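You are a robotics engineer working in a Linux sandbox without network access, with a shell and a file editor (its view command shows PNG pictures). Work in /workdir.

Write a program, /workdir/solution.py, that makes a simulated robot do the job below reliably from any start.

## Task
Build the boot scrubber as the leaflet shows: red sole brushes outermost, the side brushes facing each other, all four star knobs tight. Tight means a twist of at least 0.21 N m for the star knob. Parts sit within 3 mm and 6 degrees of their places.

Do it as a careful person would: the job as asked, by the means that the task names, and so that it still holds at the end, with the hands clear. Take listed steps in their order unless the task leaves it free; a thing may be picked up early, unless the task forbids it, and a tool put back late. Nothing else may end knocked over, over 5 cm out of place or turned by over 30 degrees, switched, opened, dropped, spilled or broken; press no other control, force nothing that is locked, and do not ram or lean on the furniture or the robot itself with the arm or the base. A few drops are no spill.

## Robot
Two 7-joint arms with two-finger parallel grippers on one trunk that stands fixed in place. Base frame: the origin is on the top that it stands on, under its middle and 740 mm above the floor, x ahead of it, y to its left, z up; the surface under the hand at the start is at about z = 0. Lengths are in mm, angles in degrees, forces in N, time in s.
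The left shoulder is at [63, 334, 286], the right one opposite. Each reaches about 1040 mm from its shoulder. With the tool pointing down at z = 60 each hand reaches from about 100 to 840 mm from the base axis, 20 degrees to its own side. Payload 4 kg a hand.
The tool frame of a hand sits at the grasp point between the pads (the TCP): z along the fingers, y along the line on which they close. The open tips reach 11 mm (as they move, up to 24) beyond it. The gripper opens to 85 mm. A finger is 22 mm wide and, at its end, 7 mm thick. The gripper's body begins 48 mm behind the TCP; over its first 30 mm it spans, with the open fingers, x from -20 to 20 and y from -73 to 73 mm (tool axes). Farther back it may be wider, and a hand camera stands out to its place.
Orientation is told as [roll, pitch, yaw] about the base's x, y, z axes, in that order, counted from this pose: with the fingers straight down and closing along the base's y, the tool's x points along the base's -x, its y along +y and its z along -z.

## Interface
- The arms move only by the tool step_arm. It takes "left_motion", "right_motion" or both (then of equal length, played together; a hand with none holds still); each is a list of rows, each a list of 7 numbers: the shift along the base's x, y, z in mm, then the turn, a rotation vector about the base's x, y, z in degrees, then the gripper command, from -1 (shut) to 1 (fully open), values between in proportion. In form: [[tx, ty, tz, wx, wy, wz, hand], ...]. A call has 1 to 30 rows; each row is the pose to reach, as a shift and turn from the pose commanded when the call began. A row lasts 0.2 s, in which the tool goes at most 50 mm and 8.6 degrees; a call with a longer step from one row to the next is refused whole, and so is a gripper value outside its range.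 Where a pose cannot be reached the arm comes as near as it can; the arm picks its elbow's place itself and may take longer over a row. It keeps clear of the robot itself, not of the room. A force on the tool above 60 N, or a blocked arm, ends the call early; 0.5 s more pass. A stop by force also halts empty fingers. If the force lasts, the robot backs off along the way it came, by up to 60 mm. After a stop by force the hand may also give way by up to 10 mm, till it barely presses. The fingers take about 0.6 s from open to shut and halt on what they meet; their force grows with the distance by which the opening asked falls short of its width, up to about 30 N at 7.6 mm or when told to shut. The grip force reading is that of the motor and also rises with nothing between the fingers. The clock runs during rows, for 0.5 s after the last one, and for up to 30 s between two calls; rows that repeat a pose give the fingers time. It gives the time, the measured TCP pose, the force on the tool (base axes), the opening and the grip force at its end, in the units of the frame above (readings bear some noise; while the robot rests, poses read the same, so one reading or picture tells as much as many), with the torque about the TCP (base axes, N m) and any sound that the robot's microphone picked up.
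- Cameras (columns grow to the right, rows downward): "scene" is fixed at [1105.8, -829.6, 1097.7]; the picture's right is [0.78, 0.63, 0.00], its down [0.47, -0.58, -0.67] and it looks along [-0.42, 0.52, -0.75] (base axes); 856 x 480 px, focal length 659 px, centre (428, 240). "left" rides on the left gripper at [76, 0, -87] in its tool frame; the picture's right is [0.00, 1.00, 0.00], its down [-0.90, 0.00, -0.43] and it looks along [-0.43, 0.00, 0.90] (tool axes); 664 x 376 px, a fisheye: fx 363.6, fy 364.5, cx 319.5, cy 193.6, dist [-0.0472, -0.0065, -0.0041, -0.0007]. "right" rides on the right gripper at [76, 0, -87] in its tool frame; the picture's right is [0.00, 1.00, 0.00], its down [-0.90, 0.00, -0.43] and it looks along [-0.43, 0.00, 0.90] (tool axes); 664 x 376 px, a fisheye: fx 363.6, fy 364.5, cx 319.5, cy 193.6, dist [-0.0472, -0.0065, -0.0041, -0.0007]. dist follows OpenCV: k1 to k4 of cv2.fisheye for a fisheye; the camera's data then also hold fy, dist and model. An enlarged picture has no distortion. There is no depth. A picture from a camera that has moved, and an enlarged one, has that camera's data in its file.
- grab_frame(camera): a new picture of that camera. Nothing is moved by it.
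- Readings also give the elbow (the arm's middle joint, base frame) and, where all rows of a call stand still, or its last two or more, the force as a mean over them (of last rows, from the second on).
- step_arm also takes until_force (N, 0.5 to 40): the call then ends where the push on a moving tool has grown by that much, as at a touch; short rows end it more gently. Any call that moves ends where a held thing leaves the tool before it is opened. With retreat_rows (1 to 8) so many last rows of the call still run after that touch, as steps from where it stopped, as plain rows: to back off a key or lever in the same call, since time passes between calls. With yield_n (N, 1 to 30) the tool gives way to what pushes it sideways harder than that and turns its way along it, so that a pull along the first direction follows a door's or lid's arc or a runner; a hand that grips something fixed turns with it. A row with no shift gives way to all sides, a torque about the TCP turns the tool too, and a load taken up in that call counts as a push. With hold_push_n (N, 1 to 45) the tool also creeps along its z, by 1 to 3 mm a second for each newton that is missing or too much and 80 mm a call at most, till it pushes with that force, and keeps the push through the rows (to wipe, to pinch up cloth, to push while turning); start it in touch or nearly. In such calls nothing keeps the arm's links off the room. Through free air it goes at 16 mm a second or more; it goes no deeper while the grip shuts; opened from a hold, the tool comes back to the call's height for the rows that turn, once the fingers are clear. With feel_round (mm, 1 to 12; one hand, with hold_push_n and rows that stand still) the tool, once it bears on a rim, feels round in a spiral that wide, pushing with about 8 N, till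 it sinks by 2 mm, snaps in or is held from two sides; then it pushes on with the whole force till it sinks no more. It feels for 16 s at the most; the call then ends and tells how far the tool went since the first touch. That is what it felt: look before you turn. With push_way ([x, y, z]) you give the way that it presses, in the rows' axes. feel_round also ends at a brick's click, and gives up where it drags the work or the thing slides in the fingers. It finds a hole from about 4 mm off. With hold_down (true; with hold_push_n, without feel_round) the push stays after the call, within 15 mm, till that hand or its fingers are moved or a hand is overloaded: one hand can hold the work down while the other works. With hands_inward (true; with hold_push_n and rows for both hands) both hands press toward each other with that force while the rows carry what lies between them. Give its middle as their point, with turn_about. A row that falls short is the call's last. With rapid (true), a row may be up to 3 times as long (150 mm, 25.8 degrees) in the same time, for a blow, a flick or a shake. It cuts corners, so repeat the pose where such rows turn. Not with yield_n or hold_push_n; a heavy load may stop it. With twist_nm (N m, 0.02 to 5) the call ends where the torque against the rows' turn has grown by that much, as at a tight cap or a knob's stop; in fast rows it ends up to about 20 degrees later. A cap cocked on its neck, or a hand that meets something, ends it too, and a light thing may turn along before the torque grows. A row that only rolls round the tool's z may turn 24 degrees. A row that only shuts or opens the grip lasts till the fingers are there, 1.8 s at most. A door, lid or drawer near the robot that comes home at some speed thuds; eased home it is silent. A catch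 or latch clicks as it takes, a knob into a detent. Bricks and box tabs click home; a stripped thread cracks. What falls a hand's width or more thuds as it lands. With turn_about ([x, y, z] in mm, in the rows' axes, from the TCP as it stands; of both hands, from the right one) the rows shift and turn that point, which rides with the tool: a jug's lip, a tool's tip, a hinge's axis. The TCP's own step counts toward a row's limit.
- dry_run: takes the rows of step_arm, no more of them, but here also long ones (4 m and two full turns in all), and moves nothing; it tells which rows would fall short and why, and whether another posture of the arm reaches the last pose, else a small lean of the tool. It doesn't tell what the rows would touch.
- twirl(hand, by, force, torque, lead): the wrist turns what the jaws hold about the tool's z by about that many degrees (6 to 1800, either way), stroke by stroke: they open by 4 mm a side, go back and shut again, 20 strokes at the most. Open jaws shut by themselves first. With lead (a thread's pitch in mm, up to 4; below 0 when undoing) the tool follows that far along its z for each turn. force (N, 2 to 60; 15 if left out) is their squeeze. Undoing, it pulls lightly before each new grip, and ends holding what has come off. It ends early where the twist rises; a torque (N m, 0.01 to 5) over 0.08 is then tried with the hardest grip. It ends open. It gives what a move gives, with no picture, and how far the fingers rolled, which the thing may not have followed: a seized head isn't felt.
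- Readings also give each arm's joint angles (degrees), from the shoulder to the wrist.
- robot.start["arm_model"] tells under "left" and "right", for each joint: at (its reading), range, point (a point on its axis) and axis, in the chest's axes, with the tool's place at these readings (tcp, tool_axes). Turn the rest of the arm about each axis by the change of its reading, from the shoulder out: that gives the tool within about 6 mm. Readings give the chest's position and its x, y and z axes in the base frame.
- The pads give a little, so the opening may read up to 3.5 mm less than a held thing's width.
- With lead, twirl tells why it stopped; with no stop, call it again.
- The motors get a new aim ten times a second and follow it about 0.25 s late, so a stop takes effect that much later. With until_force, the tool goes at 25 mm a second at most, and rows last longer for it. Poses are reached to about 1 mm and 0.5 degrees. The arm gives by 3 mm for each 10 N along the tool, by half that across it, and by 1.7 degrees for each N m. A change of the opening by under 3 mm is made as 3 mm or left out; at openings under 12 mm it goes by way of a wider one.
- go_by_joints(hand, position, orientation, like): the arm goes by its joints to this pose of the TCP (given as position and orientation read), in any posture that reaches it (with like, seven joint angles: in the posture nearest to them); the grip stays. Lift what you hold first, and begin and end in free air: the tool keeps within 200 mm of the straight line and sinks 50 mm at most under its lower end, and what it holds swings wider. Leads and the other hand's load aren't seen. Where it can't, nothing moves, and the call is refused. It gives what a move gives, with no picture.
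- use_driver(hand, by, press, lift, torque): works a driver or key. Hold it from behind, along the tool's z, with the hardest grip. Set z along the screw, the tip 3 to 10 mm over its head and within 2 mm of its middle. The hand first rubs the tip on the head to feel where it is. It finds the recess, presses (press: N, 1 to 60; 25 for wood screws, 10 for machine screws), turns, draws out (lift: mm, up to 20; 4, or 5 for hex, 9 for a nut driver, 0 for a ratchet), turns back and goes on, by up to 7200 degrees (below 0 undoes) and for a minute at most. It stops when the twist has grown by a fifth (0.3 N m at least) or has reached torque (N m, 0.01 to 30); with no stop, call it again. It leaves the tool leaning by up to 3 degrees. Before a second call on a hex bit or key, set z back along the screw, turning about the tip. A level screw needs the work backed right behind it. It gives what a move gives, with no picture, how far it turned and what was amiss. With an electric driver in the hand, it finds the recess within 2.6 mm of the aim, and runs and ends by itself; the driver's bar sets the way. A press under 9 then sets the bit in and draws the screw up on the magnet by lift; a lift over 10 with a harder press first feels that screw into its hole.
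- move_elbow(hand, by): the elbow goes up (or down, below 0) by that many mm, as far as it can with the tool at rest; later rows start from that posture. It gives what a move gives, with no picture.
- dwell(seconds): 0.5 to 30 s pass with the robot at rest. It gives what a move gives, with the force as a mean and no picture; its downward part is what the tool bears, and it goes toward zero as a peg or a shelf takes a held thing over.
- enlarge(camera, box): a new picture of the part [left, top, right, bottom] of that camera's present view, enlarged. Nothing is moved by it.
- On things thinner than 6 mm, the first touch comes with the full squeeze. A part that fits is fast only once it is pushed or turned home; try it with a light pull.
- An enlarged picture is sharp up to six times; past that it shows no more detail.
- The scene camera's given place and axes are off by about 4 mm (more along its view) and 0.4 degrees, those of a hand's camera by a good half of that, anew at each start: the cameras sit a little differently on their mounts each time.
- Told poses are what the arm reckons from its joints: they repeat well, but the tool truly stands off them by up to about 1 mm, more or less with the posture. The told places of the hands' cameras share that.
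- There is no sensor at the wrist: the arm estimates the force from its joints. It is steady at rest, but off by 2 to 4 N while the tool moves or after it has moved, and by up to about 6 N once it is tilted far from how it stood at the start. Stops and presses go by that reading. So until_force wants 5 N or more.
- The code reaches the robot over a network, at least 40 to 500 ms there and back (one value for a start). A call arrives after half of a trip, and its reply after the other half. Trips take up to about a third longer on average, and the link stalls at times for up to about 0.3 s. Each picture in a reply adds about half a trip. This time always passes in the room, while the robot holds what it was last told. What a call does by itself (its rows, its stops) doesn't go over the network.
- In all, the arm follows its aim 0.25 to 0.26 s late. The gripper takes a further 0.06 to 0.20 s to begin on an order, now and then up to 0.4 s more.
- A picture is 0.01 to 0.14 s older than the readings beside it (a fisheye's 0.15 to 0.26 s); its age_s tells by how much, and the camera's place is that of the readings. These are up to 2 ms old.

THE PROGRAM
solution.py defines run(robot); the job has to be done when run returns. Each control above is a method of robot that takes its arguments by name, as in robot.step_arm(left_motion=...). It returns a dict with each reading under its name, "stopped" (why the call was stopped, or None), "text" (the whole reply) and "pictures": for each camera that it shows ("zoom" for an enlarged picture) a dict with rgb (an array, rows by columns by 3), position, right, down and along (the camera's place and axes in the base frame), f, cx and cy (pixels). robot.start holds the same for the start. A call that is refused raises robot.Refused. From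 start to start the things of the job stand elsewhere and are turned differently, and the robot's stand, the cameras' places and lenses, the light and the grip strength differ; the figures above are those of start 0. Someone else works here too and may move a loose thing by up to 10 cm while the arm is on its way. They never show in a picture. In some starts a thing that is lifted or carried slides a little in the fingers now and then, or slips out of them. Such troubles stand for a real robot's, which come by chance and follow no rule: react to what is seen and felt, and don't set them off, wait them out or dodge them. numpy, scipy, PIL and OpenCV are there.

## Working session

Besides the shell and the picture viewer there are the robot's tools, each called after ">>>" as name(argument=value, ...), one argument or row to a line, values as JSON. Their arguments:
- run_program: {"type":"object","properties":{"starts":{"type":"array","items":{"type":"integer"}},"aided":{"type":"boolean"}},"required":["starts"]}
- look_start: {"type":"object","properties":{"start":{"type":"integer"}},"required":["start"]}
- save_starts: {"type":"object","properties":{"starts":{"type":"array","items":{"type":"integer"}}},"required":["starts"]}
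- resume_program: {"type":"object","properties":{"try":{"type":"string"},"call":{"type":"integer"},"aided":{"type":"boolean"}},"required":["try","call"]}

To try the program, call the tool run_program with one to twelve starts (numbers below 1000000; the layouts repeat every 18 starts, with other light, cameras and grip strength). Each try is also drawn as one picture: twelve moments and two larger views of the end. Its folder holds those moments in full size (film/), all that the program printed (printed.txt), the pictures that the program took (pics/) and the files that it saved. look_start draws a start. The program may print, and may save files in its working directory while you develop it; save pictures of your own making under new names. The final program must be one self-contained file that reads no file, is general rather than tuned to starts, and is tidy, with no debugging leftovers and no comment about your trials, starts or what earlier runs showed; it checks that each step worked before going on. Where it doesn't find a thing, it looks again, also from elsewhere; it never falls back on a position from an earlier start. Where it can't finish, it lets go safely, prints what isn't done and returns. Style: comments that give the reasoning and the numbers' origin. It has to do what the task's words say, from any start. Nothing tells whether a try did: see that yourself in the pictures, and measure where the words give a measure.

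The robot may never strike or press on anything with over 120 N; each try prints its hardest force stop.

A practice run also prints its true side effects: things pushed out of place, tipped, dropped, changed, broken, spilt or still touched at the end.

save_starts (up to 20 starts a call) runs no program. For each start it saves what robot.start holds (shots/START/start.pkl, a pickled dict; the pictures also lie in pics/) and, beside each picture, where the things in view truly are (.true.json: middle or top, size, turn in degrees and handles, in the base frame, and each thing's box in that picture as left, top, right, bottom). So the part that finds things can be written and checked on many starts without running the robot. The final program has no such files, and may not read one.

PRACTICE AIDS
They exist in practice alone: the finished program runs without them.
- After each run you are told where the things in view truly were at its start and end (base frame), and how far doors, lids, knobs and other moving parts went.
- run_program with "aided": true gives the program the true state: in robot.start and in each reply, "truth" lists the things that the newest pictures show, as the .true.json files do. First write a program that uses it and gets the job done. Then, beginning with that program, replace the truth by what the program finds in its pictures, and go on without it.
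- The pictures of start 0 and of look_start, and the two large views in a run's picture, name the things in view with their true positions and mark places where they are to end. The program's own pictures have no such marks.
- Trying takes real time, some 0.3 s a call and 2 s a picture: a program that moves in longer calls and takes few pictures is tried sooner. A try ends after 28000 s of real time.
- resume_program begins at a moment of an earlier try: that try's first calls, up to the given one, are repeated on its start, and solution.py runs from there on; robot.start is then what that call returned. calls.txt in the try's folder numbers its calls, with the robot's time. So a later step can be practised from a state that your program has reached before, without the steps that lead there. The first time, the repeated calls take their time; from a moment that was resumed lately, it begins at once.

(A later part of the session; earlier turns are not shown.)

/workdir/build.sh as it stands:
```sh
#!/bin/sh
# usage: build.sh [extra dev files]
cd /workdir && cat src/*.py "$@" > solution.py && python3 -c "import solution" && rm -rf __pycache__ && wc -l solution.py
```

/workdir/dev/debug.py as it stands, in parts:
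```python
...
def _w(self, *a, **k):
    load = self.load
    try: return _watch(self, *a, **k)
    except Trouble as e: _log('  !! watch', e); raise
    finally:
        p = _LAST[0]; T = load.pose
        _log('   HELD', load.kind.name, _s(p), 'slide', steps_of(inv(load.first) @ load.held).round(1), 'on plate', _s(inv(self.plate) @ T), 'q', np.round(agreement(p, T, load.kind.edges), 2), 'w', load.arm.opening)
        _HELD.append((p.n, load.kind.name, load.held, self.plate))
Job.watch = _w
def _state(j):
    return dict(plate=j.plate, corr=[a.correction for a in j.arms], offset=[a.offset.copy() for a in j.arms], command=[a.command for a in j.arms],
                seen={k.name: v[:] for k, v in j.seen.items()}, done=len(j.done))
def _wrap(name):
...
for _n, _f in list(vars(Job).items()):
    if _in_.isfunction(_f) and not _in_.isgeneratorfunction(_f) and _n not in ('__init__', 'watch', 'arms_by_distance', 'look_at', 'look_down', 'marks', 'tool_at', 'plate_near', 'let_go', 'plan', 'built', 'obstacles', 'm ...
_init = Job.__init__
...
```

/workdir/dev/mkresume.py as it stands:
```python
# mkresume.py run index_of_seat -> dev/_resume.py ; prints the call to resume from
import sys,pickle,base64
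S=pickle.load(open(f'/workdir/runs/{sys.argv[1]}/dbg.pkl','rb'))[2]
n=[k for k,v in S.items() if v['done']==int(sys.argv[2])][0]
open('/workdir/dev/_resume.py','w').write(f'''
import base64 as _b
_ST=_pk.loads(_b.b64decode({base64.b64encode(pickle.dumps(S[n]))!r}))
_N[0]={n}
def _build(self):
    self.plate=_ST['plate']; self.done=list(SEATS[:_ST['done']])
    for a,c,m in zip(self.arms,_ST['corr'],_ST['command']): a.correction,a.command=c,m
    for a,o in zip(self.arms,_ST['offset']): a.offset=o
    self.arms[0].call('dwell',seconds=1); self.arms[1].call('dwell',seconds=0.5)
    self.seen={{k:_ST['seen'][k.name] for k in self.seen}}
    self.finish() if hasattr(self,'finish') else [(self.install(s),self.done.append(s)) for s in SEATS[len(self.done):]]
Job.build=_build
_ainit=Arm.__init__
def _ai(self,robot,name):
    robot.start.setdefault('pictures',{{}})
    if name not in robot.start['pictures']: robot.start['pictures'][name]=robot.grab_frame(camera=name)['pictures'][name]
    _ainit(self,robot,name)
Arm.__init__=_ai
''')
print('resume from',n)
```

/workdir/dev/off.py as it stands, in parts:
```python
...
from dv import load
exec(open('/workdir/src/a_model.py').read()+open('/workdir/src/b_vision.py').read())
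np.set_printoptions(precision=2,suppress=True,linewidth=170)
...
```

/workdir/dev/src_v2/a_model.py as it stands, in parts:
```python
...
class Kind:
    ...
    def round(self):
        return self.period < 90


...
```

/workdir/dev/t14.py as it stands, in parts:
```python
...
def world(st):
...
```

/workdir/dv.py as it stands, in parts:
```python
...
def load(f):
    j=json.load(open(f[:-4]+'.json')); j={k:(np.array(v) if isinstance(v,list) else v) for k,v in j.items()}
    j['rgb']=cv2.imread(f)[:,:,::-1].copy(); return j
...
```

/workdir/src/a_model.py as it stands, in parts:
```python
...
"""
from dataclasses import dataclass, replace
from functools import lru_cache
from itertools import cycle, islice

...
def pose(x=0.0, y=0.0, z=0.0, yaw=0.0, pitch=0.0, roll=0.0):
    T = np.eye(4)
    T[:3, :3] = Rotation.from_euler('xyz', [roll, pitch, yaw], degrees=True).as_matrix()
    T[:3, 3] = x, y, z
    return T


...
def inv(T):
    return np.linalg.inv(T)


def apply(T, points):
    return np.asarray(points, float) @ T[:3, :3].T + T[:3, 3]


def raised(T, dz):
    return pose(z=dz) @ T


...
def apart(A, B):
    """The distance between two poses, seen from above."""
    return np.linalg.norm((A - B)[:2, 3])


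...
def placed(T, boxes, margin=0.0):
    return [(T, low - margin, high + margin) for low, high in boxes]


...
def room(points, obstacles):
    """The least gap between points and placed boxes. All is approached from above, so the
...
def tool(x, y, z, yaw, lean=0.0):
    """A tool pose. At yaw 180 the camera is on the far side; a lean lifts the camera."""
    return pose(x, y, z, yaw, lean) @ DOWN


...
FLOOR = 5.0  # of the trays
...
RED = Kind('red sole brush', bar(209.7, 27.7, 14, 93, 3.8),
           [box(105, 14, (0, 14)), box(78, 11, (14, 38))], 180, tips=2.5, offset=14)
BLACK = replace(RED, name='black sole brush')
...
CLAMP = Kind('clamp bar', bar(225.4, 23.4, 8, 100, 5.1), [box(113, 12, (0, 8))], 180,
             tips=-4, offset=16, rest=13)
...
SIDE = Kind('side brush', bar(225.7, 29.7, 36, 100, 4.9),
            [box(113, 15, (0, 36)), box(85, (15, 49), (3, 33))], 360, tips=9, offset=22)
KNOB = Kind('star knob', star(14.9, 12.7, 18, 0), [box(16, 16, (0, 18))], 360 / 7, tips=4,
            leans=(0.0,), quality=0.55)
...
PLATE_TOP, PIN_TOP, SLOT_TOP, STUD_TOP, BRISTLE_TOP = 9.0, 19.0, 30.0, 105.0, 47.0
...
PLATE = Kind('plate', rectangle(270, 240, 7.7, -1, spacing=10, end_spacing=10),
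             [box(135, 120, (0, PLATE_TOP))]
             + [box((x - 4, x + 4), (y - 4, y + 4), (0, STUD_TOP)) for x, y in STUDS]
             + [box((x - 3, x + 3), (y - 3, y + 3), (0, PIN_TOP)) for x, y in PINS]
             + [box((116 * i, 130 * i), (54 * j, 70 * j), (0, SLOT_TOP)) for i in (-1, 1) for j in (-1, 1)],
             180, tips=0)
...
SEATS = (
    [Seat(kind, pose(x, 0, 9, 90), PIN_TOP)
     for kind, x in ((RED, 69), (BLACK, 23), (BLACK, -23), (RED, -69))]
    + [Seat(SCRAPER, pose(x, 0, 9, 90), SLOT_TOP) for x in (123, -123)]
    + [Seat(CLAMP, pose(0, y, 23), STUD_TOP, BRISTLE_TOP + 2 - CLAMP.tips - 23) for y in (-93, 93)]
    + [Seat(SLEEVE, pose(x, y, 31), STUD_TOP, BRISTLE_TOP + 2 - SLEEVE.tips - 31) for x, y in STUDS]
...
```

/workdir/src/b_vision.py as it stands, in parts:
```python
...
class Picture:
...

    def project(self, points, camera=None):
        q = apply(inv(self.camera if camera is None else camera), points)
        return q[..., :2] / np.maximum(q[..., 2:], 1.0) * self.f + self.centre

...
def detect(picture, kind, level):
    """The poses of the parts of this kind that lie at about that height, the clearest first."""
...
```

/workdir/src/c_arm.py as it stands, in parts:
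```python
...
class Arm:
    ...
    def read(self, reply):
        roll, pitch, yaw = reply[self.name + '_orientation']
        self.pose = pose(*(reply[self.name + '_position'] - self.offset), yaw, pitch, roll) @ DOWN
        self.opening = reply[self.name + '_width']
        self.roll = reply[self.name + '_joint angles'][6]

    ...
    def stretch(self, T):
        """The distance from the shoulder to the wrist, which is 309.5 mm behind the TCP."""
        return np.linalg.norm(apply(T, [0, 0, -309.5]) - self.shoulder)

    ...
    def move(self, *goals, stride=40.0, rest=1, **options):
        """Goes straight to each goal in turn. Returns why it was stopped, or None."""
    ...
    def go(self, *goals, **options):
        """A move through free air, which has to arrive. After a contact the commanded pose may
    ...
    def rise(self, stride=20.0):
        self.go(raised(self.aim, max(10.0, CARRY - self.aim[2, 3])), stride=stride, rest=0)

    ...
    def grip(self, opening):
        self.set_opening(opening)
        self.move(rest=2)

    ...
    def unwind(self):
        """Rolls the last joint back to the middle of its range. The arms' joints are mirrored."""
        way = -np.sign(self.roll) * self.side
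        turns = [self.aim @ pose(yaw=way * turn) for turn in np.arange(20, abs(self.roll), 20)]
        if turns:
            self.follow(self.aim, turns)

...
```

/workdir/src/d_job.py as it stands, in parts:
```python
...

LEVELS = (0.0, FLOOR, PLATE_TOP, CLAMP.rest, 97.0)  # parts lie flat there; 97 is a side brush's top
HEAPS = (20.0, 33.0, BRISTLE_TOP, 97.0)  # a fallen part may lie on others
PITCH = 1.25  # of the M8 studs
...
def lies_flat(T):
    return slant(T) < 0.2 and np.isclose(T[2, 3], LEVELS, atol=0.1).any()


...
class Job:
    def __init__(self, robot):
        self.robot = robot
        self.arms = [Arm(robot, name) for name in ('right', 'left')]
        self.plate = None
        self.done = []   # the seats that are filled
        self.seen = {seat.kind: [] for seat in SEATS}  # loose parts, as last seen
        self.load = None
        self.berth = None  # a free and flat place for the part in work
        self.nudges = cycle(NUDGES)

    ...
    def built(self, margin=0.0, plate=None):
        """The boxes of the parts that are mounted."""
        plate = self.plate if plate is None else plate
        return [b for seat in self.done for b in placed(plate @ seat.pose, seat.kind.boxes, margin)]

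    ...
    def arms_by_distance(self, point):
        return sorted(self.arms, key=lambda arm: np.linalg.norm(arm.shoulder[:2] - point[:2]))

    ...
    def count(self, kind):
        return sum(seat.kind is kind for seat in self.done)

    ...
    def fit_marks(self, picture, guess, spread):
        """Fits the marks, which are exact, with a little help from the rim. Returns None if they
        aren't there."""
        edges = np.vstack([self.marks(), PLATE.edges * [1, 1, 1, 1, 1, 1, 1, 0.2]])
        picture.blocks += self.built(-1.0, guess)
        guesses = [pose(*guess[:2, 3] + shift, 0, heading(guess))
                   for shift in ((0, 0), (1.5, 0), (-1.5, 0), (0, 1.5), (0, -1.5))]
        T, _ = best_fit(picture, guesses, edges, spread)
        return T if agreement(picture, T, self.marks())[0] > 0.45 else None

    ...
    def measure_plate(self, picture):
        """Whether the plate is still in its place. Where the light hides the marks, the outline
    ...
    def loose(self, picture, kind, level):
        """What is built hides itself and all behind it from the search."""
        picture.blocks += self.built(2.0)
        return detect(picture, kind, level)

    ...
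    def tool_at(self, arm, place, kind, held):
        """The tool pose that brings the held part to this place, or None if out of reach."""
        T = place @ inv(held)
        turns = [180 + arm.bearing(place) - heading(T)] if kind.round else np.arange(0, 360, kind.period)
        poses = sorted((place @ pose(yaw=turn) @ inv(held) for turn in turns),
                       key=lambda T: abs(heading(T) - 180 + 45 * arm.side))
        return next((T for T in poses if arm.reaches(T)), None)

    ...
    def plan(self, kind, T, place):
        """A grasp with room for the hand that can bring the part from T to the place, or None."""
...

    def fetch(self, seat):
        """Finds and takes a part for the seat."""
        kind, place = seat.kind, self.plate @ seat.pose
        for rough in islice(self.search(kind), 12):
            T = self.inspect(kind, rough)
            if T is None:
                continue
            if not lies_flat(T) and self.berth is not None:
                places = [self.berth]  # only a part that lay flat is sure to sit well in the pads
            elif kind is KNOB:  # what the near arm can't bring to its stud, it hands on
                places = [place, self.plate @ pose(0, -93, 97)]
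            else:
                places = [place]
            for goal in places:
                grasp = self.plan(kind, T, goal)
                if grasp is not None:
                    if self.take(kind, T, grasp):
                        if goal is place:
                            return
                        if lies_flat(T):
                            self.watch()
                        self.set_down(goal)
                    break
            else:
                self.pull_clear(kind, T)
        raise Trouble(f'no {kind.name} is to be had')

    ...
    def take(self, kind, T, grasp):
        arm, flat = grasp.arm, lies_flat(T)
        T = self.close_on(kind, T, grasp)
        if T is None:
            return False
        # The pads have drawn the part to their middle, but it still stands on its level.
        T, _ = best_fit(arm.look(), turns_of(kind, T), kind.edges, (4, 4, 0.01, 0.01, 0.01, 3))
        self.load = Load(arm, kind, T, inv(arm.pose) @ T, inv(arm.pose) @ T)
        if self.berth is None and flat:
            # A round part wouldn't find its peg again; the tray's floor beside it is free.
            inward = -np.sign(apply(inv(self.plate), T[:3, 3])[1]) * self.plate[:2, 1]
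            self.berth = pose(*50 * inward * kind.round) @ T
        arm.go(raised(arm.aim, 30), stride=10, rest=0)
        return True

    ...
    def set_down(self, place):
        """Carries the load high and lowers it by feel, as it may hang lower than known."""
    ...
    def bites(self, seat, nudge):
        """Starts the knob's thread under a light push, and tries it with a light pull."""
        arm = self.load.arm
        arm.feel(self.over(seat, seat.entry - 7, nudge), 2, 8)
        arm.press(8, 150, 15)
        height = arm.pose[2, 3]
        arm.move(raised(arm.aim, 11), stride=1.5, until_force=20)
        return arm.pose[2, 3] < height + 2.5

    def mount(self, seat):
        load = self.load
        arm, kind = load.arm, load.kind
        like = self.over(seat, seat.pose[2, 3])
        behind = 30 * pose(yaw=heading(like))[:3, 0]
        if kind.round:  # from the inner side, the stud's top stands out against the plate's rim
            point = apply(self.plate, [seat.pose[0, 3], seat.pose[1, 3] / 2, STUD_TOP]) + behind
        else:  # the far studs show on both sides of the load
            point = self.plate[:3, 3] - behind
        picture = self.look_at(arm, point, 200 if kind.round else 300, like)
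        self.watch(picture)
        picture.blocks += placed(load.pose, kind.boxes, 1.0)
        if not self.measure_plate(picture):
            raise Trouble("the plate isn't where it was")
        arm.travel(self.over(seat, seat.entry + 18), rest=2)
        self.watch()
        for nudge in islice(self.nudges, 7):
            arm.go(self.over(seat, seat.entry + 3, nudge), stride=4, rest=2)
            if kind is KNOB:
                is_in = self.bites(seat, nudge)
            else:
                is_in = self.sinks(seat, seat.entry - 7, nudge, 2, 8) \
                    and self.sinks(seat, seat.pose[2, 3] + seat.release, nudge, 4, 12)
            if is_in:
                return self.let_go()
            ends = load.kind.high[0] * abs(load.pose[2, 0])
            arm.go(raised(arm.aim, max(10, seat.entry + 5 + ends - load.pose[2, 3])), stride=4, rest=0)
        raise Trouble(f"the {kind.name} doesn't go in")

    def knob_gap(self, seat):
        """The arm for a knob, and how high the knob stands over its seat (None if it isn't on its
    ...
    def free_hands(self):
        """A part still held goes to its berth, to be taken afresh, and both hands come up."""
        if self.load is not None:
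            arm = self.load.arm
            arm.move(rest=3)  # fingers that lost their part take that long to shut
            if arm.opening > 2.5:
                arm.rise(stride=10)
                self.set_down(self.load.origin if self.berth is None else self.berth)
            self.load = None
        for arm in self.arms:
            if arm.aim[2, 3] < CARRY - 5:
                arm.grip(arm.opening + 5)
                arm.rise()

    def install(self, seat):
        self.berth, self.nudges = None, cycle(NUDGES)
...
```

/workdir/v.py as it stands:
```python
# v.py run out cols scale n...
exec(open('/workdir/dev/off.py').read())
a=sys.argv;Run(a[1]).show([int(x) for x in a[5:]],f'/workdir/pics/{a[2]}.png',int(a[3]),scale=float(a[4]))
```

```bash
cd /workdir && cat > dev/sub.py <<'EOF'
def sub(p,a,b):
    s=open(p).read();assert s.count(a)==1,(p,s.count(a),a);open(p,'w').write(s.replace(a,b))
A,B,C,D=['/workdir/src/%s.py'%n for n in ('a_model','b_vision','c_arm','d_job')]
EOF
python3 - <<'EOF'
exec(open('/workdir/dev/sub.py').read())
sub(A,"from dataclasses import dataclass, replace\n","from copy import copy\nfrom dataclasses import dataclass, replace\n")
sub(B,'''    def project(self, points, camera=None):''','''    def behind(self, blocks):
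        """The same picture with more that blocks the view."""
        other = copy(self)
        other.blocks = self.blocks + blocks
        return other

    def project(self, points, camera=None):''')
sub(D,"        picture.blocks += self.built(-1.0, guess)\n","        picture = picture.behind(self.built(-1.0, guess))\n")
sub(D,'''        picture.blocks += self.built(2.0)
        return detect(picture, kind, level)''','''        return detect(picture.behind(self.built(2.0)), kind, level)''')
sub(D,'''        picture.blocks += placed(load.pose, kind.boxes, 1.0)
        if not self.measure_plate(picture):''','''        if not self.measure_plate(picture.behind(placed(load.pose, kind.boxes, 1.0))):''')
sub(D,'''        self.berth = None  # a free and flat place for the part in work
''','''        self.berth = None  # where the part in work lay flat
        self.vacated = []  # where brushes lay on a floor
''')
sub(D,'''    def fetch(self, seat):''','''    def berths(self, kind, near):
        """Free and flat places to put a part down, the nearest first."""
        if not kind.round:
            return [] if self.berth is None else [self.berth]
        # A round part wouldn't find its peg again, but the floor where brushes lay is free. The
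        # fingers need 40 mm round it, and the hand above them 90 mm from what is built.
        spots = [T @ pose(x) for T in self.vacated for x in (0, -40, 40, -80, 80)]
        obstacles, plate = self.obstacles(), placed(self.plate, PLATE.boxes)
        return sorted((T for T in spots if room([T[:3, 3]], obstacles) > 40 and room([T[:3, 3]], plate) > 90),
                      key=lambda T: apart(T, near))

    def fetch(self, seat):''')
sub(D,'''            if not lies_flat(T) and self.berth is not None:
                places = [self.berth]  # only a part that lay flat is sure to sit well in the pads
            elif kind is KNOB:  # what the near arm can't bring to its stud, it hands on
                places = [place, self.plate @ pose(0, -93, 97)]
            else:
                places = [place]
            for goal in places:
''','''            # Only a part that lay flat is sure to sit well in the pads, so another is laid flat
            # first. A round one that the near arm can't bring to its stud is handed on that way.
            berths = self.berths(kind, place)
            direct = [place] if lies_flat(T) or not berths else []
            detours = (berth for berth in berths if kind.round and self.plan(kind, berth, place) or not direct)
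            for goal in chain(direct, detours):
''')
sub(A,"from itertools import cycle, islice","from itertools import chain, cycle, islice")
sub(D,'''            # A round part wouldn't find its peg again; the tray's floor beside it is free.
            inward = -np.sign(apply(inv(self.plate), T[:3, 3])[1]) * self.plate[:2, 1]
            self.berth = pose(*50 * inward * kind.round) @ T
''','''            self.berth = T
            if kind in (RED, BLACK, SIDE) and T[2, 3] < FLOOR + 1:
                self.vacated.append(T)
''')
sub(D,'''            arm = self.load.arm
            arm.move(rest=3)  # fingers that lost their part take that long to shut
            if arm.opening > 2.5:
                arm.rise(stride=10)
                self.set_down(self.load.origin if self.berth is None else self.berth)
''','''            load = self.load
            load.arm.move(rest=3)  # fingers that lost their part take that long to shut
            if load.arm.opening > 2.5:
                load.arm.rise(stride=10)
                self.set_down(next((T for T in self.berths(load.kind, load.origin)
                                    if self.tool_at(load.arm, T, load.kind, load.held) is not None), load.origin))
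''')
sub(D,'''                arm.grip(arm.opening + 5)
                arm.rise()
''','''                arm.grip(arm.opening + 5)
                arm.rise()
            arm.unwind()
''')
sub(D,'''            arm.go(raised(arm.aim, max(10, seat.entry + 5 + ends - load.pose[2, 3])), stride=4, rest=0)
''','''            arm.go(raised(arm.aim, max(10, seat.entry + 5 + ends - load.pose[2, 3])), stride=4, rest=0)
            if kind is KNOB:
                arm.unwind()
''')
sub(D,'''LEVELS = (0.0, FLOOR, PLATE_TOP, CLAMP.rest, 97.0)  # parts lie flat there; 97 is a side brush's top
HEAPS = (20.0, 33.0, BRISTLE_TOP, 97.0)  # a fallen part may lie on others''','''LEVELS = (0.0, FLOOR, PLATE_TOP, CLAMP.rest)  # parts lie flat there
HEAPS = (20.0, 33.0, BRISTLE_TOP, 97.0)  # a fallen part may lie on others; 97 is a side brush's top''')
sub('/workdir/dev/debug.py',"'over', 'close_on')","'over', 'close_on', 'berths')")
sub('/workdir/dev/debug.py',"done=len(j.done))","done=len(j.done), vacated=j.vacated[:])")
sub('/workdir/dev/mkresume.py',"self.done=list(SEATS[:_ST['done']])","self.done=list(SEATS[:_ST['done']]); self.vacated=_ST.get('vacated',[])")
EOF
cat > dev/t19.py <<'EOF'
exec(open('/workdir/dev/t14.py').read().split("if __name__")[0])
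for st in range(18):
    j=world(st);out=[]
    j.vacated=j.seen[RED]+j.seen[BLACK]+j.seen[SIDE]
    K0=j.seen[KNOB][0];j.seen={k:[] for k in j.seen};j.done=SEATS[:14]
    Ks=[K0@pose(y=70*i) for i in range(4)]
    for seat in SEATS[14:]:
        place=j.plate@seat.pose;res=[]
        for T in (Ks[0],Ks[3]):
            t=time.time()
            g=j.plan(KNOB,T,place)
            if g: res.append(g.arm.name[0]);continue
            ok=[b for b in j.berths(KNOB,place) if j.plan(KNOB,b,place) and j.plan(KNOB,T,b)]
            res.append(f'via{len(ok)}'+(str(ok[0][:2,3].round()) if ok else ''))
        a=j.arms_by_distance(place[:3,3])[0]
        out.append('/'.join(res)+f' s{a.stretch(tool(*place[:2,3],150,180)):.0f}')
    print(st,' | '.join(out))
EOF
python3 dev/t19.py
```

```text
0 l/l s673 | l/l s514 | via4[545. 170.]/via4[545. 170.] s628 | l/l s449
1 l/l s609 | l/l s448 | l/l s614 | l/l s445
2 l/l s718 | l/l s546 | via1[503. 196.]/via1[503. 196.] s718 | l/l s538
3 l/l s662 | l/l s486 | via2[ 492. -177.]/via2[ 492. -177.] s694 | l/l s525
4 l/l s600 | l/l s447 | l/l s613 | l/l s439
5 l/l s561 | l/l s395 | l/l s598 | l/l s445
6 l/l s595 | l/l s428 | l/l s573 | l/l s420
7 l/l s645 | l/l s470 | via3[ 447. -252.]/via3[ 447. -252.] s612 | l/l s455
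8 l/l s452 | via3[ 435. -241.]/via3[ 435. -241.] s617 | l/l s467 | l/l s635
9 l/l s596 | l/l s434 | l/l s574 | l/l s414
10 l/l s631 | l/l s470 | via4[ 415. -251.]/via4[ 415. -251.] s618 | l/l s447
11 l/l s610 | l/l s442 | l/l s644 | l/l s478
12 l/l s642 | l/l s477 | via5[ 424. -253.]/via5[ 424. -253.] s630 | l/l s459
13 l/l s699 | l/l s532 | via2[464. 188.]/via2[464. 188.] s658 | l/l s481
14 l/l s603 | l/l s429 | l/l s637 | l/l s480
15 l/l s676 | l/l s502 | via1[445. 220.]/via1[445. 220.] s659 | l/l s489
16 l/l s640 | l/l s466 | via3[ 449. -225.]/via3[ 449. -225.] s612 | l/l s453
17 l/l s693 | l/l s515 | via0/via0 s671 | l/l s504
```

```bash
cd /workdir && python3 - <<'EOF'
exec(open('/workdir/dev/sub.py').read())
sub(D,'''        return sorted((T for T in spots if room([T[:3, 3]], obstacles) > 40 and room([T[:3, 3]], plate) > 90),
                      key=lambda T: apart(T, near))
''','''        spots = [T for T in spots if room([T[:3, 3]], obstacles) > 40 and room([T[:3, 3]], plate) > 90]
        ledges = [raised(self.plate @ seat.pose, SIDE.top) for seat in self.done if seat.kind is SIDE]
        return sorted(spots, key=lambda T: apart(T, near)) + ledges
''')
sub(D,'''LEVELS = (0.0, FLOOR, PLATE_TOP, CLAMP.rest)  # parts lie flat there
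HEAPS = (20.0, 33.0, BRISTLE_TOP, 97.0)  # a fallen part may lie on others; 97 is a side brush's top''','''LEVELS = (0.0, FLOOR, PLATE_TOP, CLAMP.rest, 97.0)  # parts lie flat there; 97 is a side brush's top
HEAPS = (20.0, 33.0, BRISTLE_TOP, 97.0)  # a fallen part may lie on others''')
EOF
python3 dev/t19.py | tail -2; python3 v.py 015_start17 a 2 1 555 568; python3 dev/mkresume.py 015_start10 16; python3 - <<'EOF'
import re
s=open('/workdir/dev/_resume.py').read()
s=s.replace("self.vacated=_ST.get('vacated',[])","self.vacated=[pose(414,-291,5,88),pose(491,-298,5,87),pose(412,268,5,88)]")
open('/workdir/dev/_resume.py','w').write(s)
EOF
./build.sh dev/debug.py dev/_resume.py
```

```text
16 l/l s640 | l/l s466 | via5[ 449. -225.]/via5[ 449. -225.] s612 | l/l s453
17 l/l s693 | l/l s515 | via2[ 570. -101.]/via2[ 570. -101.] s671 | l/l s504
resume from 489
1349 solution.py
```

View /workdir/pics/a.png

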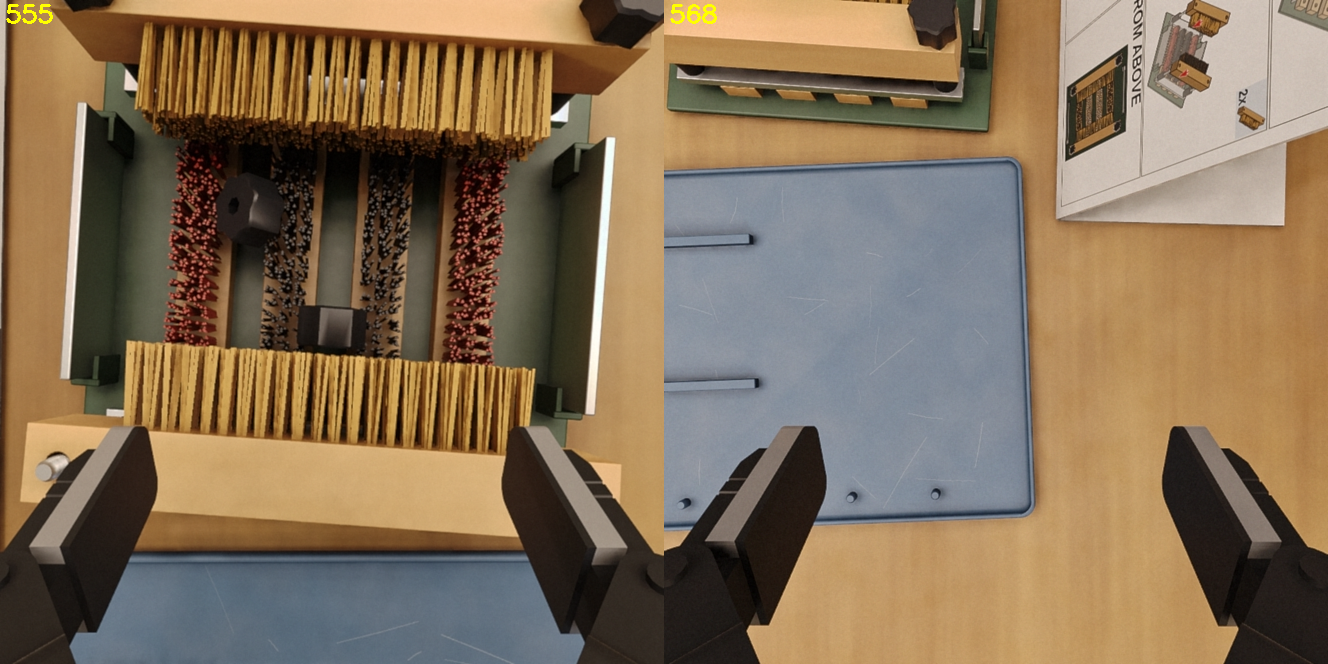

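```bash
cd /workdir && ./build.sh dev/debug.py
```

```text
1331 solution.py
```

>>> run_program(
  starts=[18,20,21,23,25,27,31,35],
)

```text
start 18: the program ran to its end; ended at 2075 s after 761 calls; force stops 0; side effects: scrub knob1 is still touched; picture: runs/016_start18/film.png
truly, at the start (base frame, mm): scrubber plate middle [537.0, -66.0, 53.0], turned 91.0 degrees; red sole brush middle [588.0, -330.0, 24.0], turned 91.0 degrees; black sole brush middle [646.0, -329.0, 24.0], turned 91.0 degrees; black sole brush middle [472.0, -331.0, 24.0], turned 91.0 degrees; red sole brush middle [530.0, -331.0, 24.0], turned 91.0 degrees; scraper bar middle [417.0, -335.0, 27.0], turned 91.0 degrees; clamp bar middle [658.0, 210.0, 17.0], turned 90.0 degrees; side brush middle [528.0, 210.0, 23.0], turned 90.0 degrees; scraper bar middle [377.0, -335.0, 27.0], turned 91.0 degrees; clamp bar middle [604.0, 210.0, 17.0], turned 90.0 degrees; side brush middle [428.0, 210.0, 23.0], turned 90.0 degrees; spacer sleeve middle [641.0, -479.0, 20.0], turned 91.0 degrees; spacer sleeve middle [571.0, -480.0, 20.0], turned 91.0 degrees; spacer sleeve middle [501.0, -481.0, 20.0], turned 91.0 degrees; spacer sleeve middle [431.0, -482.0, 20.0], turned 91.0 degrees; star knob middle [648.0, 368.0, 14.0], turned 90.0 degrees
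truly, at the end (base frame, mm): scrubber plate middle [543.0, 9.0, 64.0], turned 68.0 degrees; red sole brush middle [479.0, 34.0, 39.0], turned 68.0 degrees; black sole brush middle [522.0, 16.0, 40.0], turned 67.0 degrees; black sole brush middle [565.0, -1.0, 40.0], turned 68.0 degrees; red sole brush middle [607.0, -18.0, 41.0], turned 68.0 degrees; scraper bar middle [429.0, 55.0, 41.0], turned 68.0 degrees; clamp bar middle [578.0, 94.0, 35.0], turned 158.0 degrees; side brush middle [514.0, -60.0, 94.0], turned -22.0 degrees; scraper bar middle [657.0, -38.0, 45.0], turned 68.0 degrees; clamp bar middle [508.0, -78.0, 43.0], turned 157.0 degrees; side brush middle [571.0, 82.0, 87.0], turned 158.0 degrees; spacer sleeve middle [414.0, -39.0, 61.0], turned -10.0 degrees; spacer sleeve middle [600.0, -115.0, 63.0], turned -19.0 degrees; spacer sleeve middle [486.0, 133.0, 52.0], turned 20.0 degrees; spacer sleeve middle [671.0, 56.0, 56.0], turned 7.0 degrees; star knob middle [415.0, -36.0, 126.0], turned -80.0 degrees
17: the left hand ended 359 mm short (None)
17: the plate isn't to be seen
17: the right hand ended 159 mm short (stopped in row 3 (right hand): the held thing left the tool; the commanded pose is now the measured one)
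17: the fingers met something on the way to the star knob
17: the right hand ended 44 mm short (stopped in row 7 (right hand): the held thing left the tool; the commanded pose is now the measured one)
17: the left hand ended 5 mm short (None)
17: the left hand ended 136 mm short (stopped in row 4 (left hand): the held thing left the tool; the commanded pose is now the measured one)
17: the right hand ended 6 mm short (None)
Stopped: the star knob couldn't be fitted.
Stopped: the right hand ended 14 mm short (stopped in row 2 (right hand): the arm was blocked; the commanded pose is now the measured one).
Not done: star knob
done 17 calls 761 clock 2075.1 real 3374 cpu 119

start 20: the program ran to its end; ended at 1010 s after 467 calls; force stops 0; side effects: none; picture: runs/016_start20/film.png
truly, at the start (base frame, mm): scrubber plate middle [615.0, -12.0, 53.0], turned 92.0 degrees; red sole brush middle [662.0, -310.0, 24.0], turned 86.0 degrees; black sole brush middle [720.0, -314.0, 24.0], turned 86.0 degrees; black sole brush middle [546.0, -302.0, 24.0], turned 86.0 degrees; red sole brush middle [604.0, -306.0, 24.0], turned 86.0 degrees; scraper bar middle [490.0, -301.0, 27.0], turned 86.0 degrees; clamp bar middle [711.0, 288.0, 17.0], turned 93.0 degrees; side brush middle [581.0, 281.0, 23.0], turned 93.0 degrees; scraper bar middle [450.0, -298.0, 27.0], turned 86.0 degrees; clamp bar middle [657.0, 285.0, 17.0], turned 93.0 degrees; side brush middle [482.0, 275.0, 23.0], turned 93.0 degrees; spacer sleeve middle [702.0, -463.0, 20.0], turned 86.0 degrees; spacer sleeve middle [632.0, -458.0, 20.0], turned 86.0 degrees; spacer sleeve middle [563.0, -454.0, 20.0], turned 86.0 degrees; spacer sleeve middle [493.0, -449.0, 20.0], turned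 86.0 degrees; star knob middle [692.0, 446.0, 14.0], turned 93.0 degrees
truly, at the end (base frame, mm): scrubber plate middle [615.0, -12.0, 53.0], turned 92.0 degrees; red sole brush middle [546.0, -14.0, 28.0], turned 92.0 degrees; black sole brush middle [591.0, -12.0, 28.0], turned 92.0 degrees; black sole brush middle [638.0, -10.0, 28.0], turned 92.0 degrees; red sole brush middle [683.0, -10.0, 28.0], turned 92.0 degrees; scraper bar middle [491.0, -301.0, 27.0], turned 86.0 degrees; clamp bar middle [711.0, 288.0, 17.0], turned 93.0 degrees; side brush middle [581.0, 281.0, 23.0], turned 93.0 degrees; scraper bar middle [493.0, -298.0, 71.0], turned 85.0 degrees; clamp bar middle [657.0, 285.0, 17.0], turned 93.0 degrees; side brush middle [482.0, 275.0, 23.0], turned 93.0 degrees; spacer sleeve middle [702.0, -463.0, 20.0], turned 86.0 degrees; spacer sleeve middle [632.0, -458.0, 20.0], turned 86.0 degrees; spacer sleeve middle [563.0, -454.0, 20.0], turned 86.0 degrees; spacer sleeve middle [493.0, -449.0, 20.0], turned 86.0 degrees; star knob middle [692.0, 446.0, 14.0], turned 93.0 degrees
3: the right hand ended 281 mm short (stopped in row 4 (right hand): the held thing left the tool; the commanded pose is now the measured one)
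4: the scraper bar's seat is out of reach
4: the scraper bar's seat is out of reach
4: the scraper bar's seat is out of reach
4: no scraper bar is to be had
4: no scraper bar is to be had
4: no scraper bar is to be had
4: no scraper bar is to be had
4: the right hand ended 38 mm short (stopped in row 1 (right hand): the held thing left the tool; the commanded pose is now the measured one)
Stopped: the scraper bar couldn't be fitted.
Not done: scraper bar, scraper bar, clamp bar, clamp bar, spacer sleeve, spacer sleeve, spacer sleeve, spacer sleeve, side brush, side brush, star knob, star knob, star knob, star knob
done 4 calls 467 clock 1010.3 real 1276 cpu 215

start 21: the program ran to its end; ended at 1250 s after 396 calls; force stops 0; side effects: none; picture: runs/016_start21/film.png
truly, at the start (base frame, mm): scrubber plate middle [570.0, 40.0, 53.0], turned 91.0 degrees; red sole brush middle [607.0, -259.0, 24.0], turned 89.0 degrees; black sole brush middle [665.0, -260.0, 24.0], turned 89.0 degrees; black sole brush middle [491.0, -257.0, 24.0], turned 89.0 degrees; red sole brush middle [549.0, -258.0, 24.0], turned 89.0 degrees; scraper bar middle [435.0, -259.0, 27.0], turned 89.0 degrees; clamp bar middle [670.0, 336.0, 17.0], turned 91.0 degrees; side brush middle [540.0, 334.0, 23.0], turned 91.0 degrees; scraper bar middle [395.0, -258.0, 27.0], turned 89.0 degrees; clamp bar middle [616.0, 335.0, 17.0], turned 91.0 degrees; side brush middle [440.0, 333.0, 23.0], turned 91.0 degrees; spacer sleeve middle [655.0, -410.0, 20.0], turned 89.0 degrees; spacer sleeve middle [585.0, -409.0, 20.0], turned 89.0 degrees; spacer sleeve middle [515.0, -407.0, 20.0], turned 89.0 degrees; spacer sleeve middle [445.0, -406.0, 20.0], turned 89.0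 degrees; star knob middle [657.0, 494.0, 14.0], turned 91.0 degrees
truly, at the end (base frame, mm): scrubber plate middle [570.0, 40.0, 53.0], turned 91.0 degrees; red sole brush middle [639.0, 40.0, 28.0], turned 91.0 degrees; black sole brush middle [547.0, 40.0, 28.0], turned 91.0 degrees; black sole brush middle [593.0, 40.0, 28.0], turned 91.0 degrees; red sole brush middle [500.0, 39.0, 28.0], turned 91.0 degrees; scraper bar middle [692.0, 40.0, 31.0], turned 91.0 degrees; clamp bar middle [670.0, 336.0, 17.0], turned 91.0 degrees; side brush middle [540.0, 334.0, 23.0], turned 91.0 degrees; scraper bar middle [447.0, 39.0, 31.0], turned 91.0 degrees; clamp bar middle [616.0, 335.0, 17.0], turned 91.0 degrees; side brush middle [440.0, 333.0, 23.0], turned 91.0 degrees; spacer sleeve middle [655.0, -410.0, 20.0], turned 89.0 degrees; spacer sleeve middle [585.0, -409.0, 20.0], turned 89.0 degrees; spacer sleeve middle [515.0, -407.0, 20.0], turned 89.0 degrees; spacer sleeve middle [445.0, -406.0, 20.0], turned 89.0 degrees; star knob middle [657.0, 494.0, 14.0], turned 91.0 degrees
6: no clamp bar is to be had
6: no clamp bar is to be had
6: no clamp bar is to be had
6: no clamp bar is to be had
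6: no clamp bar is to be had
6: no clamp bar is to be had
6: no clamp bar is to be had
6: no clamp bar is to be had
Stopped: the clamp bar couldn't be fitted.
Not done: clamp bar, clamp bar, spacer sleeve, spacer sleeve, spacer sleeve, spacer sleeve, side brush, side brush, star knob, star knob, star knob, star knob
done 6 calls 396 clock 1249.7 real 1509 cpu 379

start 23: the program ran to its end; ended at 1873 s after 672 calls; force stops 3, the hardest at 210 N; side effects: scrub knob1 is still touched; scrub sole3 does not stay where it was left; picture: runs/016_start23/film.png
truly, at the start (base frame, mm): scrubber plate middle [458.0, 45.0, 53.0], turned 90.0 degrees; red sole brush middle [563.0, -236.0, 24.0], turned 88.0 degrees; black sole brush middle [621.0, -238.0, 24.0], turned 88.0 degrees; black sole brush middle [447.0, -233.0, 24.0], turned 88.0 degrees; red sole brush middle [505.0, -235.0, 24.0], turned 88.0 degrees; scraper bar middle [391.0, -235.0, 27.0], turned 88.0 degrees; clamp bar middle [608.0, 310.0, 17.0], turned 90.0 degrees; side brush middle [478.0, 310.0, 23.0], turned 90.0 degrees; scraper bar middle [351.0, -234.0, 27.0], turned 88.0 degrees; clamp bar middle [554.0, 310.0, 17.0], turned 90.0 degrees; side brush middle [378.0, 310.0, 23.0], turned 90.0 degrees; spacer sleeve middle [610.0, -388.0, 20.0], turned 88.0 degrees; spacer sleeve middle [540.0, -386.0, 20.0], turned 88.0 degrees; spacer sleeve middle [470.0, -384.0, 20.0], turned 88.0 degrees; spacer sleeve middle [400.0, -382.0, 20.0], turned 88.0 degrees; star knob middle [598.0, 468.0, 14.0], turned 90.0 degrees
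truly, at the end (base frame, mm): scrubber plate middle [473.0, 48.0, 64.0], turned 55.0 degrees; red sole brush middle [416.0, 86.0, 38.0], turned 55.0 degrees; black sole brush middle [454.0, 60.0, 39.0], turned 55.0 degrees; black sole brush middle [492.0, 34.0, 39.0], turned 55.0 degrees; red sole brush middle [530.0, 8.0, 40.0], turned 55.0 degrees; scraper bar middle [574.0, -24.0, 44.0], turned 55.0 degrees; clamp bar middle [526.0, 123.0, 37.0], turned 145.0 degrees; side brush middle [429.0, -15.0, 92.0], turned -35.0 degrees; scraper bar middle [372.0, 117.0, 40.0], turned 55.0 degrees; clamp bar middle [420.0, -30.0, 40.0], turned 146.0 degrees; side brush middle [517.0, 111.0, 89.0], turned 145.0 degrees; spacer sleeve middle [443.0, 181.0, 54.0], turned 22.0 degrees; spacer sleeve middle [608.0, 67.0, 57.0], turned 8.0 degrees; spacer sleeve middle [503.0, -86.0, 60.0], turned -7.0 degrees; spacer sleeve middle [338.0, 28.0, 58.0], turned 6.0 degrees; star knob middle [338.0, 30.0, 124.0], turned -57.0 degrees
12: the side brush's seat is out of reach
16: the left hand ended 332 mm short (None)
17: the left hand ended 283 mm short (None)
17: the left hand ended 7 mm short (None)
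17: the left hand ended 83 mm short (stopped in row 12 (left hand): the force on the tool passed its limit at 75 N (the readings are from after the stop); the commanded pose is now the measured one)
17: the star knob isn't to be seen on its stud
17: the right hand ended 23 mm short (stopped in row 2 (right hand): the force on the tool passed its limit at 74 N (the readings are from after the stop); the commanded pose is now the measured one)
17: the left hand ended 7 mm short (None)
17: the left hand ended 8 mm short (None)
17: the left hand ended 91 mm short (stopped in row 6 (left hand): the force on the tool passed its limit at 210 N (the readings are from after the stop); the commanded pose is now the measured one)
Stopped: the star knob couldn't be fitted.
Stopped: the left hand ended 15 mm short (None).
Not done: star knob
done 17 calls 672 clock 1873.3 real 3113 cpu 123

start 25: the program ran to its end; ended at 2595 s after 1270 calls; force stops 0; side effects: none; picture: runs/016_start25/film.png
truly, at the start (base frame, mm): scrubber plate middle [516.0, -10.0, 53.0], turned 84.0 degrees; red sole brush middle [564.0, -290.0, 24.0], turned 91.0 degrees; black sole brush middle [622.0, -290.0, 24.0], turned 91.0 degrees; black sole brush middle [448.0, -292.0, 24.0], turned 91.0 degrees; red sole brush middle [506.0, -291.0, 24.0], turned 91.0 degrees; scraper bar middle [392.0, -296.0, 27.0], turned 91.0 degrees; clamp bar middle [619.0, 282.0, 17.0], turned 91.0 degrees; side brush middle [489.0, 279.0, 23.0], turned 91.0 degrees; scraper bar middle [352.0, -297.0, 27.0], turned 91.0 degrees; clamp bar middle [565.0, 280.0, 17.0], turned 91.0 degrees; side brush middle [389.0, 277.0, 23.0], turned 91.0 degrees; spacer sleeve middle [618.0,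 -440.0, 20.0], turned 91.0 degrees; spacer sleeve middle [548.0, -441.0, 20.0], turned 91.0 degrees; spacer sleeve middle [478.0, -442.0, 20.0], turned 91.0 degrees; spacer sleeve middle [408.0, -443.0, 20.0], turned 91.0 degrees; star knob middle [606.0, 439.0, 14.0], turned 91.0 degrees
truly, at the end (base frame, mm): scrubber plate middle [386.0, 26.0, 53.0], turned 81.0 degrees; red sole brush middle [318.0, 37.0, 28.0], turned 82.0 degrees; black sole brush middle [363.0, 30.0, 28.0], turned 82.0 degrees; black sole brush middle [409.0, 24.0, 28.0], turned 81.0 degrees; red sole brush middle [454.0, 15.0, 28.0], turned 82.0 degrees; scraper bar middle [508.0, 9.0, 31.0], turned 81.0 degrees; clamp bar middle [373.0, -65.0, 27.0], turned 171.0 degrees; side brush middle [375.0, -49.0, 79.0], turned -8.0 degrees; scraper bar middle [265.0, 44.0, 31.0], turned 81.0 degrees; clamp bar middle [400.0, 118.0, 27.0], turned 171.0 degrees; side brush middle [398.0, 102.0, 79.0], turned 171.0 degrees; spacer sleeve middle [274.0, -51.0, 47.0], turned 43.0 degrees; spacer sleeve middle [499.0, 103.0, 46.0], turned 42.0 degrees; spacer sleeve middle [302.0, 133.0, 46.0], turned 58.0 degrees; spacer sleeve middle [472.0, -80.0, 46.0], turned 30.0 degrees; star knob middle [274.0, -51.0, 112.0], turned -51.0 degrees
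4: the scraper bar doesn't go in
4: the scraper bar doesn't go in
4: the scraper bar doesn't go in
5: the scraper bar doesn't go in
5: the scraper bar doesn't go in
5: the scraper bar doesn't go in
5: the scraper bar doesn't go in
5: the scraper bar isn't to be seen as it was taken
5: the scraper bar doesn't go in
12: the left hand ended 243 mm short (stopped in row 6 (left hand): the held thing left the tool; the commanded pose is now the measured one)
17: the left hand ended 314 mm short (None)
17: the plate isn't to be seen
17: the plate isn't to be seen
17: the plate isn't to be seen
17: the star knob isn't to be seen on its stud
17: the star knob isn't to be seen on its stud
17: the left hand ended 92 mm short (stopped in row 5 (left hand): the held thing left the tool; the commanded pose is now the measured one)
17: the right hand ended 12 mm short (None)
Stopped: the star knob couldn't be fitted.
Stopped: the right hand ended 220 mm short (stopped in row 5 (right hand): the held thing left the tool; the commanded pose is now the measured one).
Not done: star knob
done 17 calls 1270 clock 2595.1 real 4223 cpu 194

start 27: the program ran to its end; ended at 2268 s after 957 calls; force stops 0; side effects: none; picture: runs/016_start27/film.png
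truly, at the start (base frame, mm): scrubber plate middle [466.0, -17.0, 53.0], turned 88.0 degrees; red sole brush middle [552.0, -286.0, 24.0], turned 92.0 degrees; black sole brush middle [610.0, -284.0, 24.0], turned 92.0 degrees; black sole brush middle [436.0, -291.0, 24.0], turned 92.0 degrees; red sole brush middle [494.0, -288.0, 24.0], turned 92.0 degrees; scraper bar middle [380.0, -296.0, 27.0], turned 92.0 degrees; clamp bar middle [611.0, 284.0, 17.0], turned 95.0 degrees; side brush middle [481.0, 273.0, 23.0], turned 95.0 degrees; scraper bar middle [340.0, -298.0, 27.0], turned 92.0 degrees; clamp bar middle [557.0, 279.0, 17.0], turned 95.0 degrees; side brush middle [381.0, 264.0, 23.0], turned 95.0 degrees; spacer sleeve middle [609.0, -434.0, 20.0], turned 92.0 degrees; spacer sleeve middle [539.0, -437.0, 20.0], turned 92.0 degrees; spacer sleeve middle [469.0, -440.0, 20.0], turned 92.0 degrees; spacer sleeve middle [399.0, -442.0, 20.0], turned 92.0 degrees; star knob middle [587.0, 440.0, 14.0], turned 95.0 degrees
truly, at the end (base frame, mm): scrubber plate middle [467.0, -16.0, 53.0], turned 88.0 degrees; red sole brush middle [398.0, -13.0, 28.0], turned 88.0 degrees; black sole brush middle [444.0, -15.0, 28.0], turned 88.0 degrees; black sole brush middle [490.0, -17.0, 28.0], turned 88.0 degrees; red sole brush middle [535.0, -19.0, 28.0], turned 88.0 degrees; scraper bar middle [589.0, -22.0, 31.0], turned 88.0 degrees; clamp bar middle [463.0, -109.0, 27.0], turned 178.0 degrees; side brush middle [464.0, -92.0, 79.0], turned -2.0 degrees; scraper bar middle [343.0, -11.0, 31.0], turned 88.0 degrees; clamp bar middle [470.0, 77.0, 27.0], turned 177.0 degrees; side brush middle [470.0, 61.0, 79.0], turned 178.0 degrees; spacer sleeve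 middle [363.0, -104.0, 47.0], turned 43.0 degrees; spacer sleeve middle [570.0, 72.0, 46.0], turned 44.0 degrees; spacer sleeve middle [371.0, 81.0, 46.0], turned 59.0 degrees; spacer sleeve middle [563.0, -113.0, 46.0], turned 30.0 degrees; star knob middle [563.0, -113.0, 106.0], turned -147.0 degrees
16: the left hand ended 369 mm short (None)
17: the left hand ended 313 mm short (None)
17: the right hand ended 12 mm short (stopped in row 2 (right hand): the held thing left the tool; the commanded pose is now the measured one)
17: the plate isn't to be seen
17: the star knob doesn't get tight
17: the star knob doesn't get tight
17: the star knob doesn't get tight
17: the star knob doesn't get tight
17: the star knob doesn't get tight
Stopped: the star knob couldn't be fitted.
Not done: star knob
done 17 calls 957 clock 2268.0 real 3305 cpu 113

start 31: the program ran to its end; ended at 1834 s after 682 calls; force stops 0; side effects: scrub knob0 is still touched; picture: runs/016_start31/film.png
truly, at the start (base frame, mm): scrubber plate middle [570.0, -53.0, 53.0], turned 89.0 degrees; red sole brush middle [615.0, -316.0, 24.0], turned 91.0 degrees; black sole brush middle [673.0, -315.0, 24.0], turned 91.0 degrees; black sole brush middle [499.0, -319.0, 24.0], turned 91.0 degrees; red sole brush middle [557.0, -318.0, 24.0], turned 91.0 degrees; scraper bar middle [444.0, -324.0, 27.0], turned 91.0 degrees; clamp bar middle [674.0, 239.0, 17.0], turned 93.0 degrees; side brush middle [545.0, 232.0, 23.0], turned 93.0 degrees; scraper bar middle [404.0, -325.0, 27.0], turned 91.0 degrees; clamp bar middle [620.0, 236.0, 17.0], turned 93.0 degrees; side brush middle [445.0, 227.0, 23.0], turned 93.0 degrees; spacer sleeve middle [670.0, -465.0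, 20.0], turned 91.0 degrees; spacer sleeve middle [600.0, -467.0, 20.0], turned 91.0 degrees; spacer sleeve middle [530.0, -469.0, 20.0], turned 91.0 degrees; spacer sleeve middle [460.0, -470.0, 20.0], turned 91.0 degrees; star knob middle [656.0, 396.0, 14.0], turned 93.0 degrees
truly, at the end (base frame, mm): scrubber plate middle [558.0, 73.0, 75.0], turned 45.0 degrees; red sole brush middle [507.0, 123.0, 60.0], turned 45.0 degrees; black sole brush middle [570.0, 58.0, 48.0], turned 45.0 degrees; black sole brush middle [538.0, 92.0, 54.0], turned 45.0 degrees; red sole brush middle [602.0, 26.0, 41.0], turned 45.0 degrees; scraper bar middle [470.0, 161.0, 71.0], turned 45.0 degrees; clamp bar middle [619.0, 140.0, 44.0], turned 135.0 degrees; side brush middle [616.0, 126.0, 97.0], turned 135.0 degrees; scraper bar middle [641.0, -12.0, 36.0], turned 45.0 degrees; clamp bar middle [489.0, 8.0, 55.0], turned 135.0 degrees; side brush middle [507.0, 18.0, 106.0], turned -45.0 degrees; spacer sleeve middle [692.0, 69.0, 49.0], turned -10.0 degrees; spacer sleeve middle [553.0, 209.0, 77.0], turned 2.0 degrees; spacer sleeve middle [561.0, -63.0, 60.0], turned -9.0 degrees; spacer sleeve middle [422.0, 78.0, 89.0], turned -19.0 degrees; star knob middle [431.0, 74.0, 154.0], turned -61.0 degrees
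3: no red sole brush is to be had
3: no red sole brush is to be had
9: the spacer sleeve isn't seen in its seat
17: the left hand ended 356 mm short (None)
17: the star knob has slid in the fingers
17: the right hand ended 9 mm short (None)
17: the right hand ended 15 mm short (stopped in row 1 (right hand): the arm was blocked; the commanded pose is now the measured one)
17: the right hand ended 11 mm short (None)
17: the right hand ended 18 mm short (stopped in row 1 (right hand): the arm was blocked; the commanded pose is now the measured one)
17: the right hand ended 11 mm short (None)
17: the right hand ended 14 mm short (stopped in row 1 (right hand): the arm was blocked; the commanded pose is now the measured one)
Stopped: the star knob couldn't be fitted.
Stopped: the right hand ended 10 mm short (None).
Not done: star knob
done 17 calls 682 clock 1833.9 real 3132 cpu 240

start 35: the program ran to its end; ended at 2380 s after 1039 calls; force stops 0; side effects: none; picture: runs/016_start35/film.png
truly, at the start (base frame, mm): scrubber plate middle [576.0, -8.0, 53.0], turned 86.0 degrees; red sole brush middle [653.0, -287.0, 24.0], turned 90.0 degrees; black sole brush middle [711.0, -287.0, 24.0], turned 90.0 degrees; black sole brush middle [537.0, -288.0, 24.0], turned 90.0 degrees; red sole brush middle [595.0, -288.0, 24.0], turned 90.0 degrees; scraper bar middle [481.0, -291.0, 27.0], turned 90.0 degrees; clamp bar middle [719.0, 274.0, 17.0], turned 92.0 degrees; side brush middle [589.0, 269.0, 23.0], turned 92.0 degrees; scraper bar middle [441.0, -292.0, 27.0], turned 90.0 degrees; clamp bar middle [665.0, 272.0, 17.0], turned 92.0 degrees; side brush middle [489.0, 265.0, 23.0], turned 92.0 degrees; spacer sleeve middle [705.0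, -437.0, 20.0], turned 90.0 degrees; spacer sleeve middle [635.0, -437.0, 20.0], turned 90.0 degrees; spacer sleeve middle [565.0, -438.0, 20.0], turned 90.0 degrees; spacer sleeve middle [495.0, -438.0, 20.0], turned 90.0 degrees; star knob middle [702.0, 432.0, 14.0], turned 92.0 degrees
truly, at the end (base frame, mm): scrubber plate middle [576.0, -8.0, 53.0], turned 86.0 degrees; red sole brush middle [507.0, -3.0, 28.0], turned 87.0 degrees; black sole brush middle [553.0, -6.0, 28.0], turned 86.0 degrees; black sole brush middle [599.0, -9.0, 28.0], turned 86.0 degrees; red sole brush middle [645.0, -12.0, 28.0], turned 86.0 degrees; scraper bar middle [699.0, -16.0, 31.0], turned 86.0 degrees; clamp bar middle [571.0, -101.0, 27.0], turned 176.0 degrees; side brush middle [571.0, -84.0, 79.0], turned -3.0 degrees; scraper bar middle [453.0, 1.0, 31.0], turned 87.0 degrees; clamp bar middle [581.0, 85.0, 27.0], turned 176.0 degrees; side brush middle [581.0, 69.0, 79.0], turned 176.0 degrees; spacer sleeve middle [470.0, -94.0, 46.0], turned 36.0 degrees; spacer sleeve middle [670.0, -106.0, 46.0], turned 27.0 degrees; spacer sleeve middle [482.0, 91.0, 46.0], turned 51.0 degrees; spacer sleeve middle [682.0, 78.0, 46.0], turned 40.0 degrees; star knob middle [682.0, 79.0, 106.0], turned -144.0 degrees
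3: the red sole brush has slipped from the fingers
4: the scraper bar doesn't go in
17: the left hand ended 327 mm short (None)
17: the star knob doesn't get tight
17: the star knob doesn't get tight
17: the star knob doesn't get tight
17: the star knob doesn't get tight
17: the star knob doesn't get tight
17: the star knob doesn't get tight
17: the star knob doesn't get tight
Stopped: the star knob couldn't be fitted.
Not done: star knob
done 17 calls 1039 clock 2380.4 real 3545 cpu 77
```

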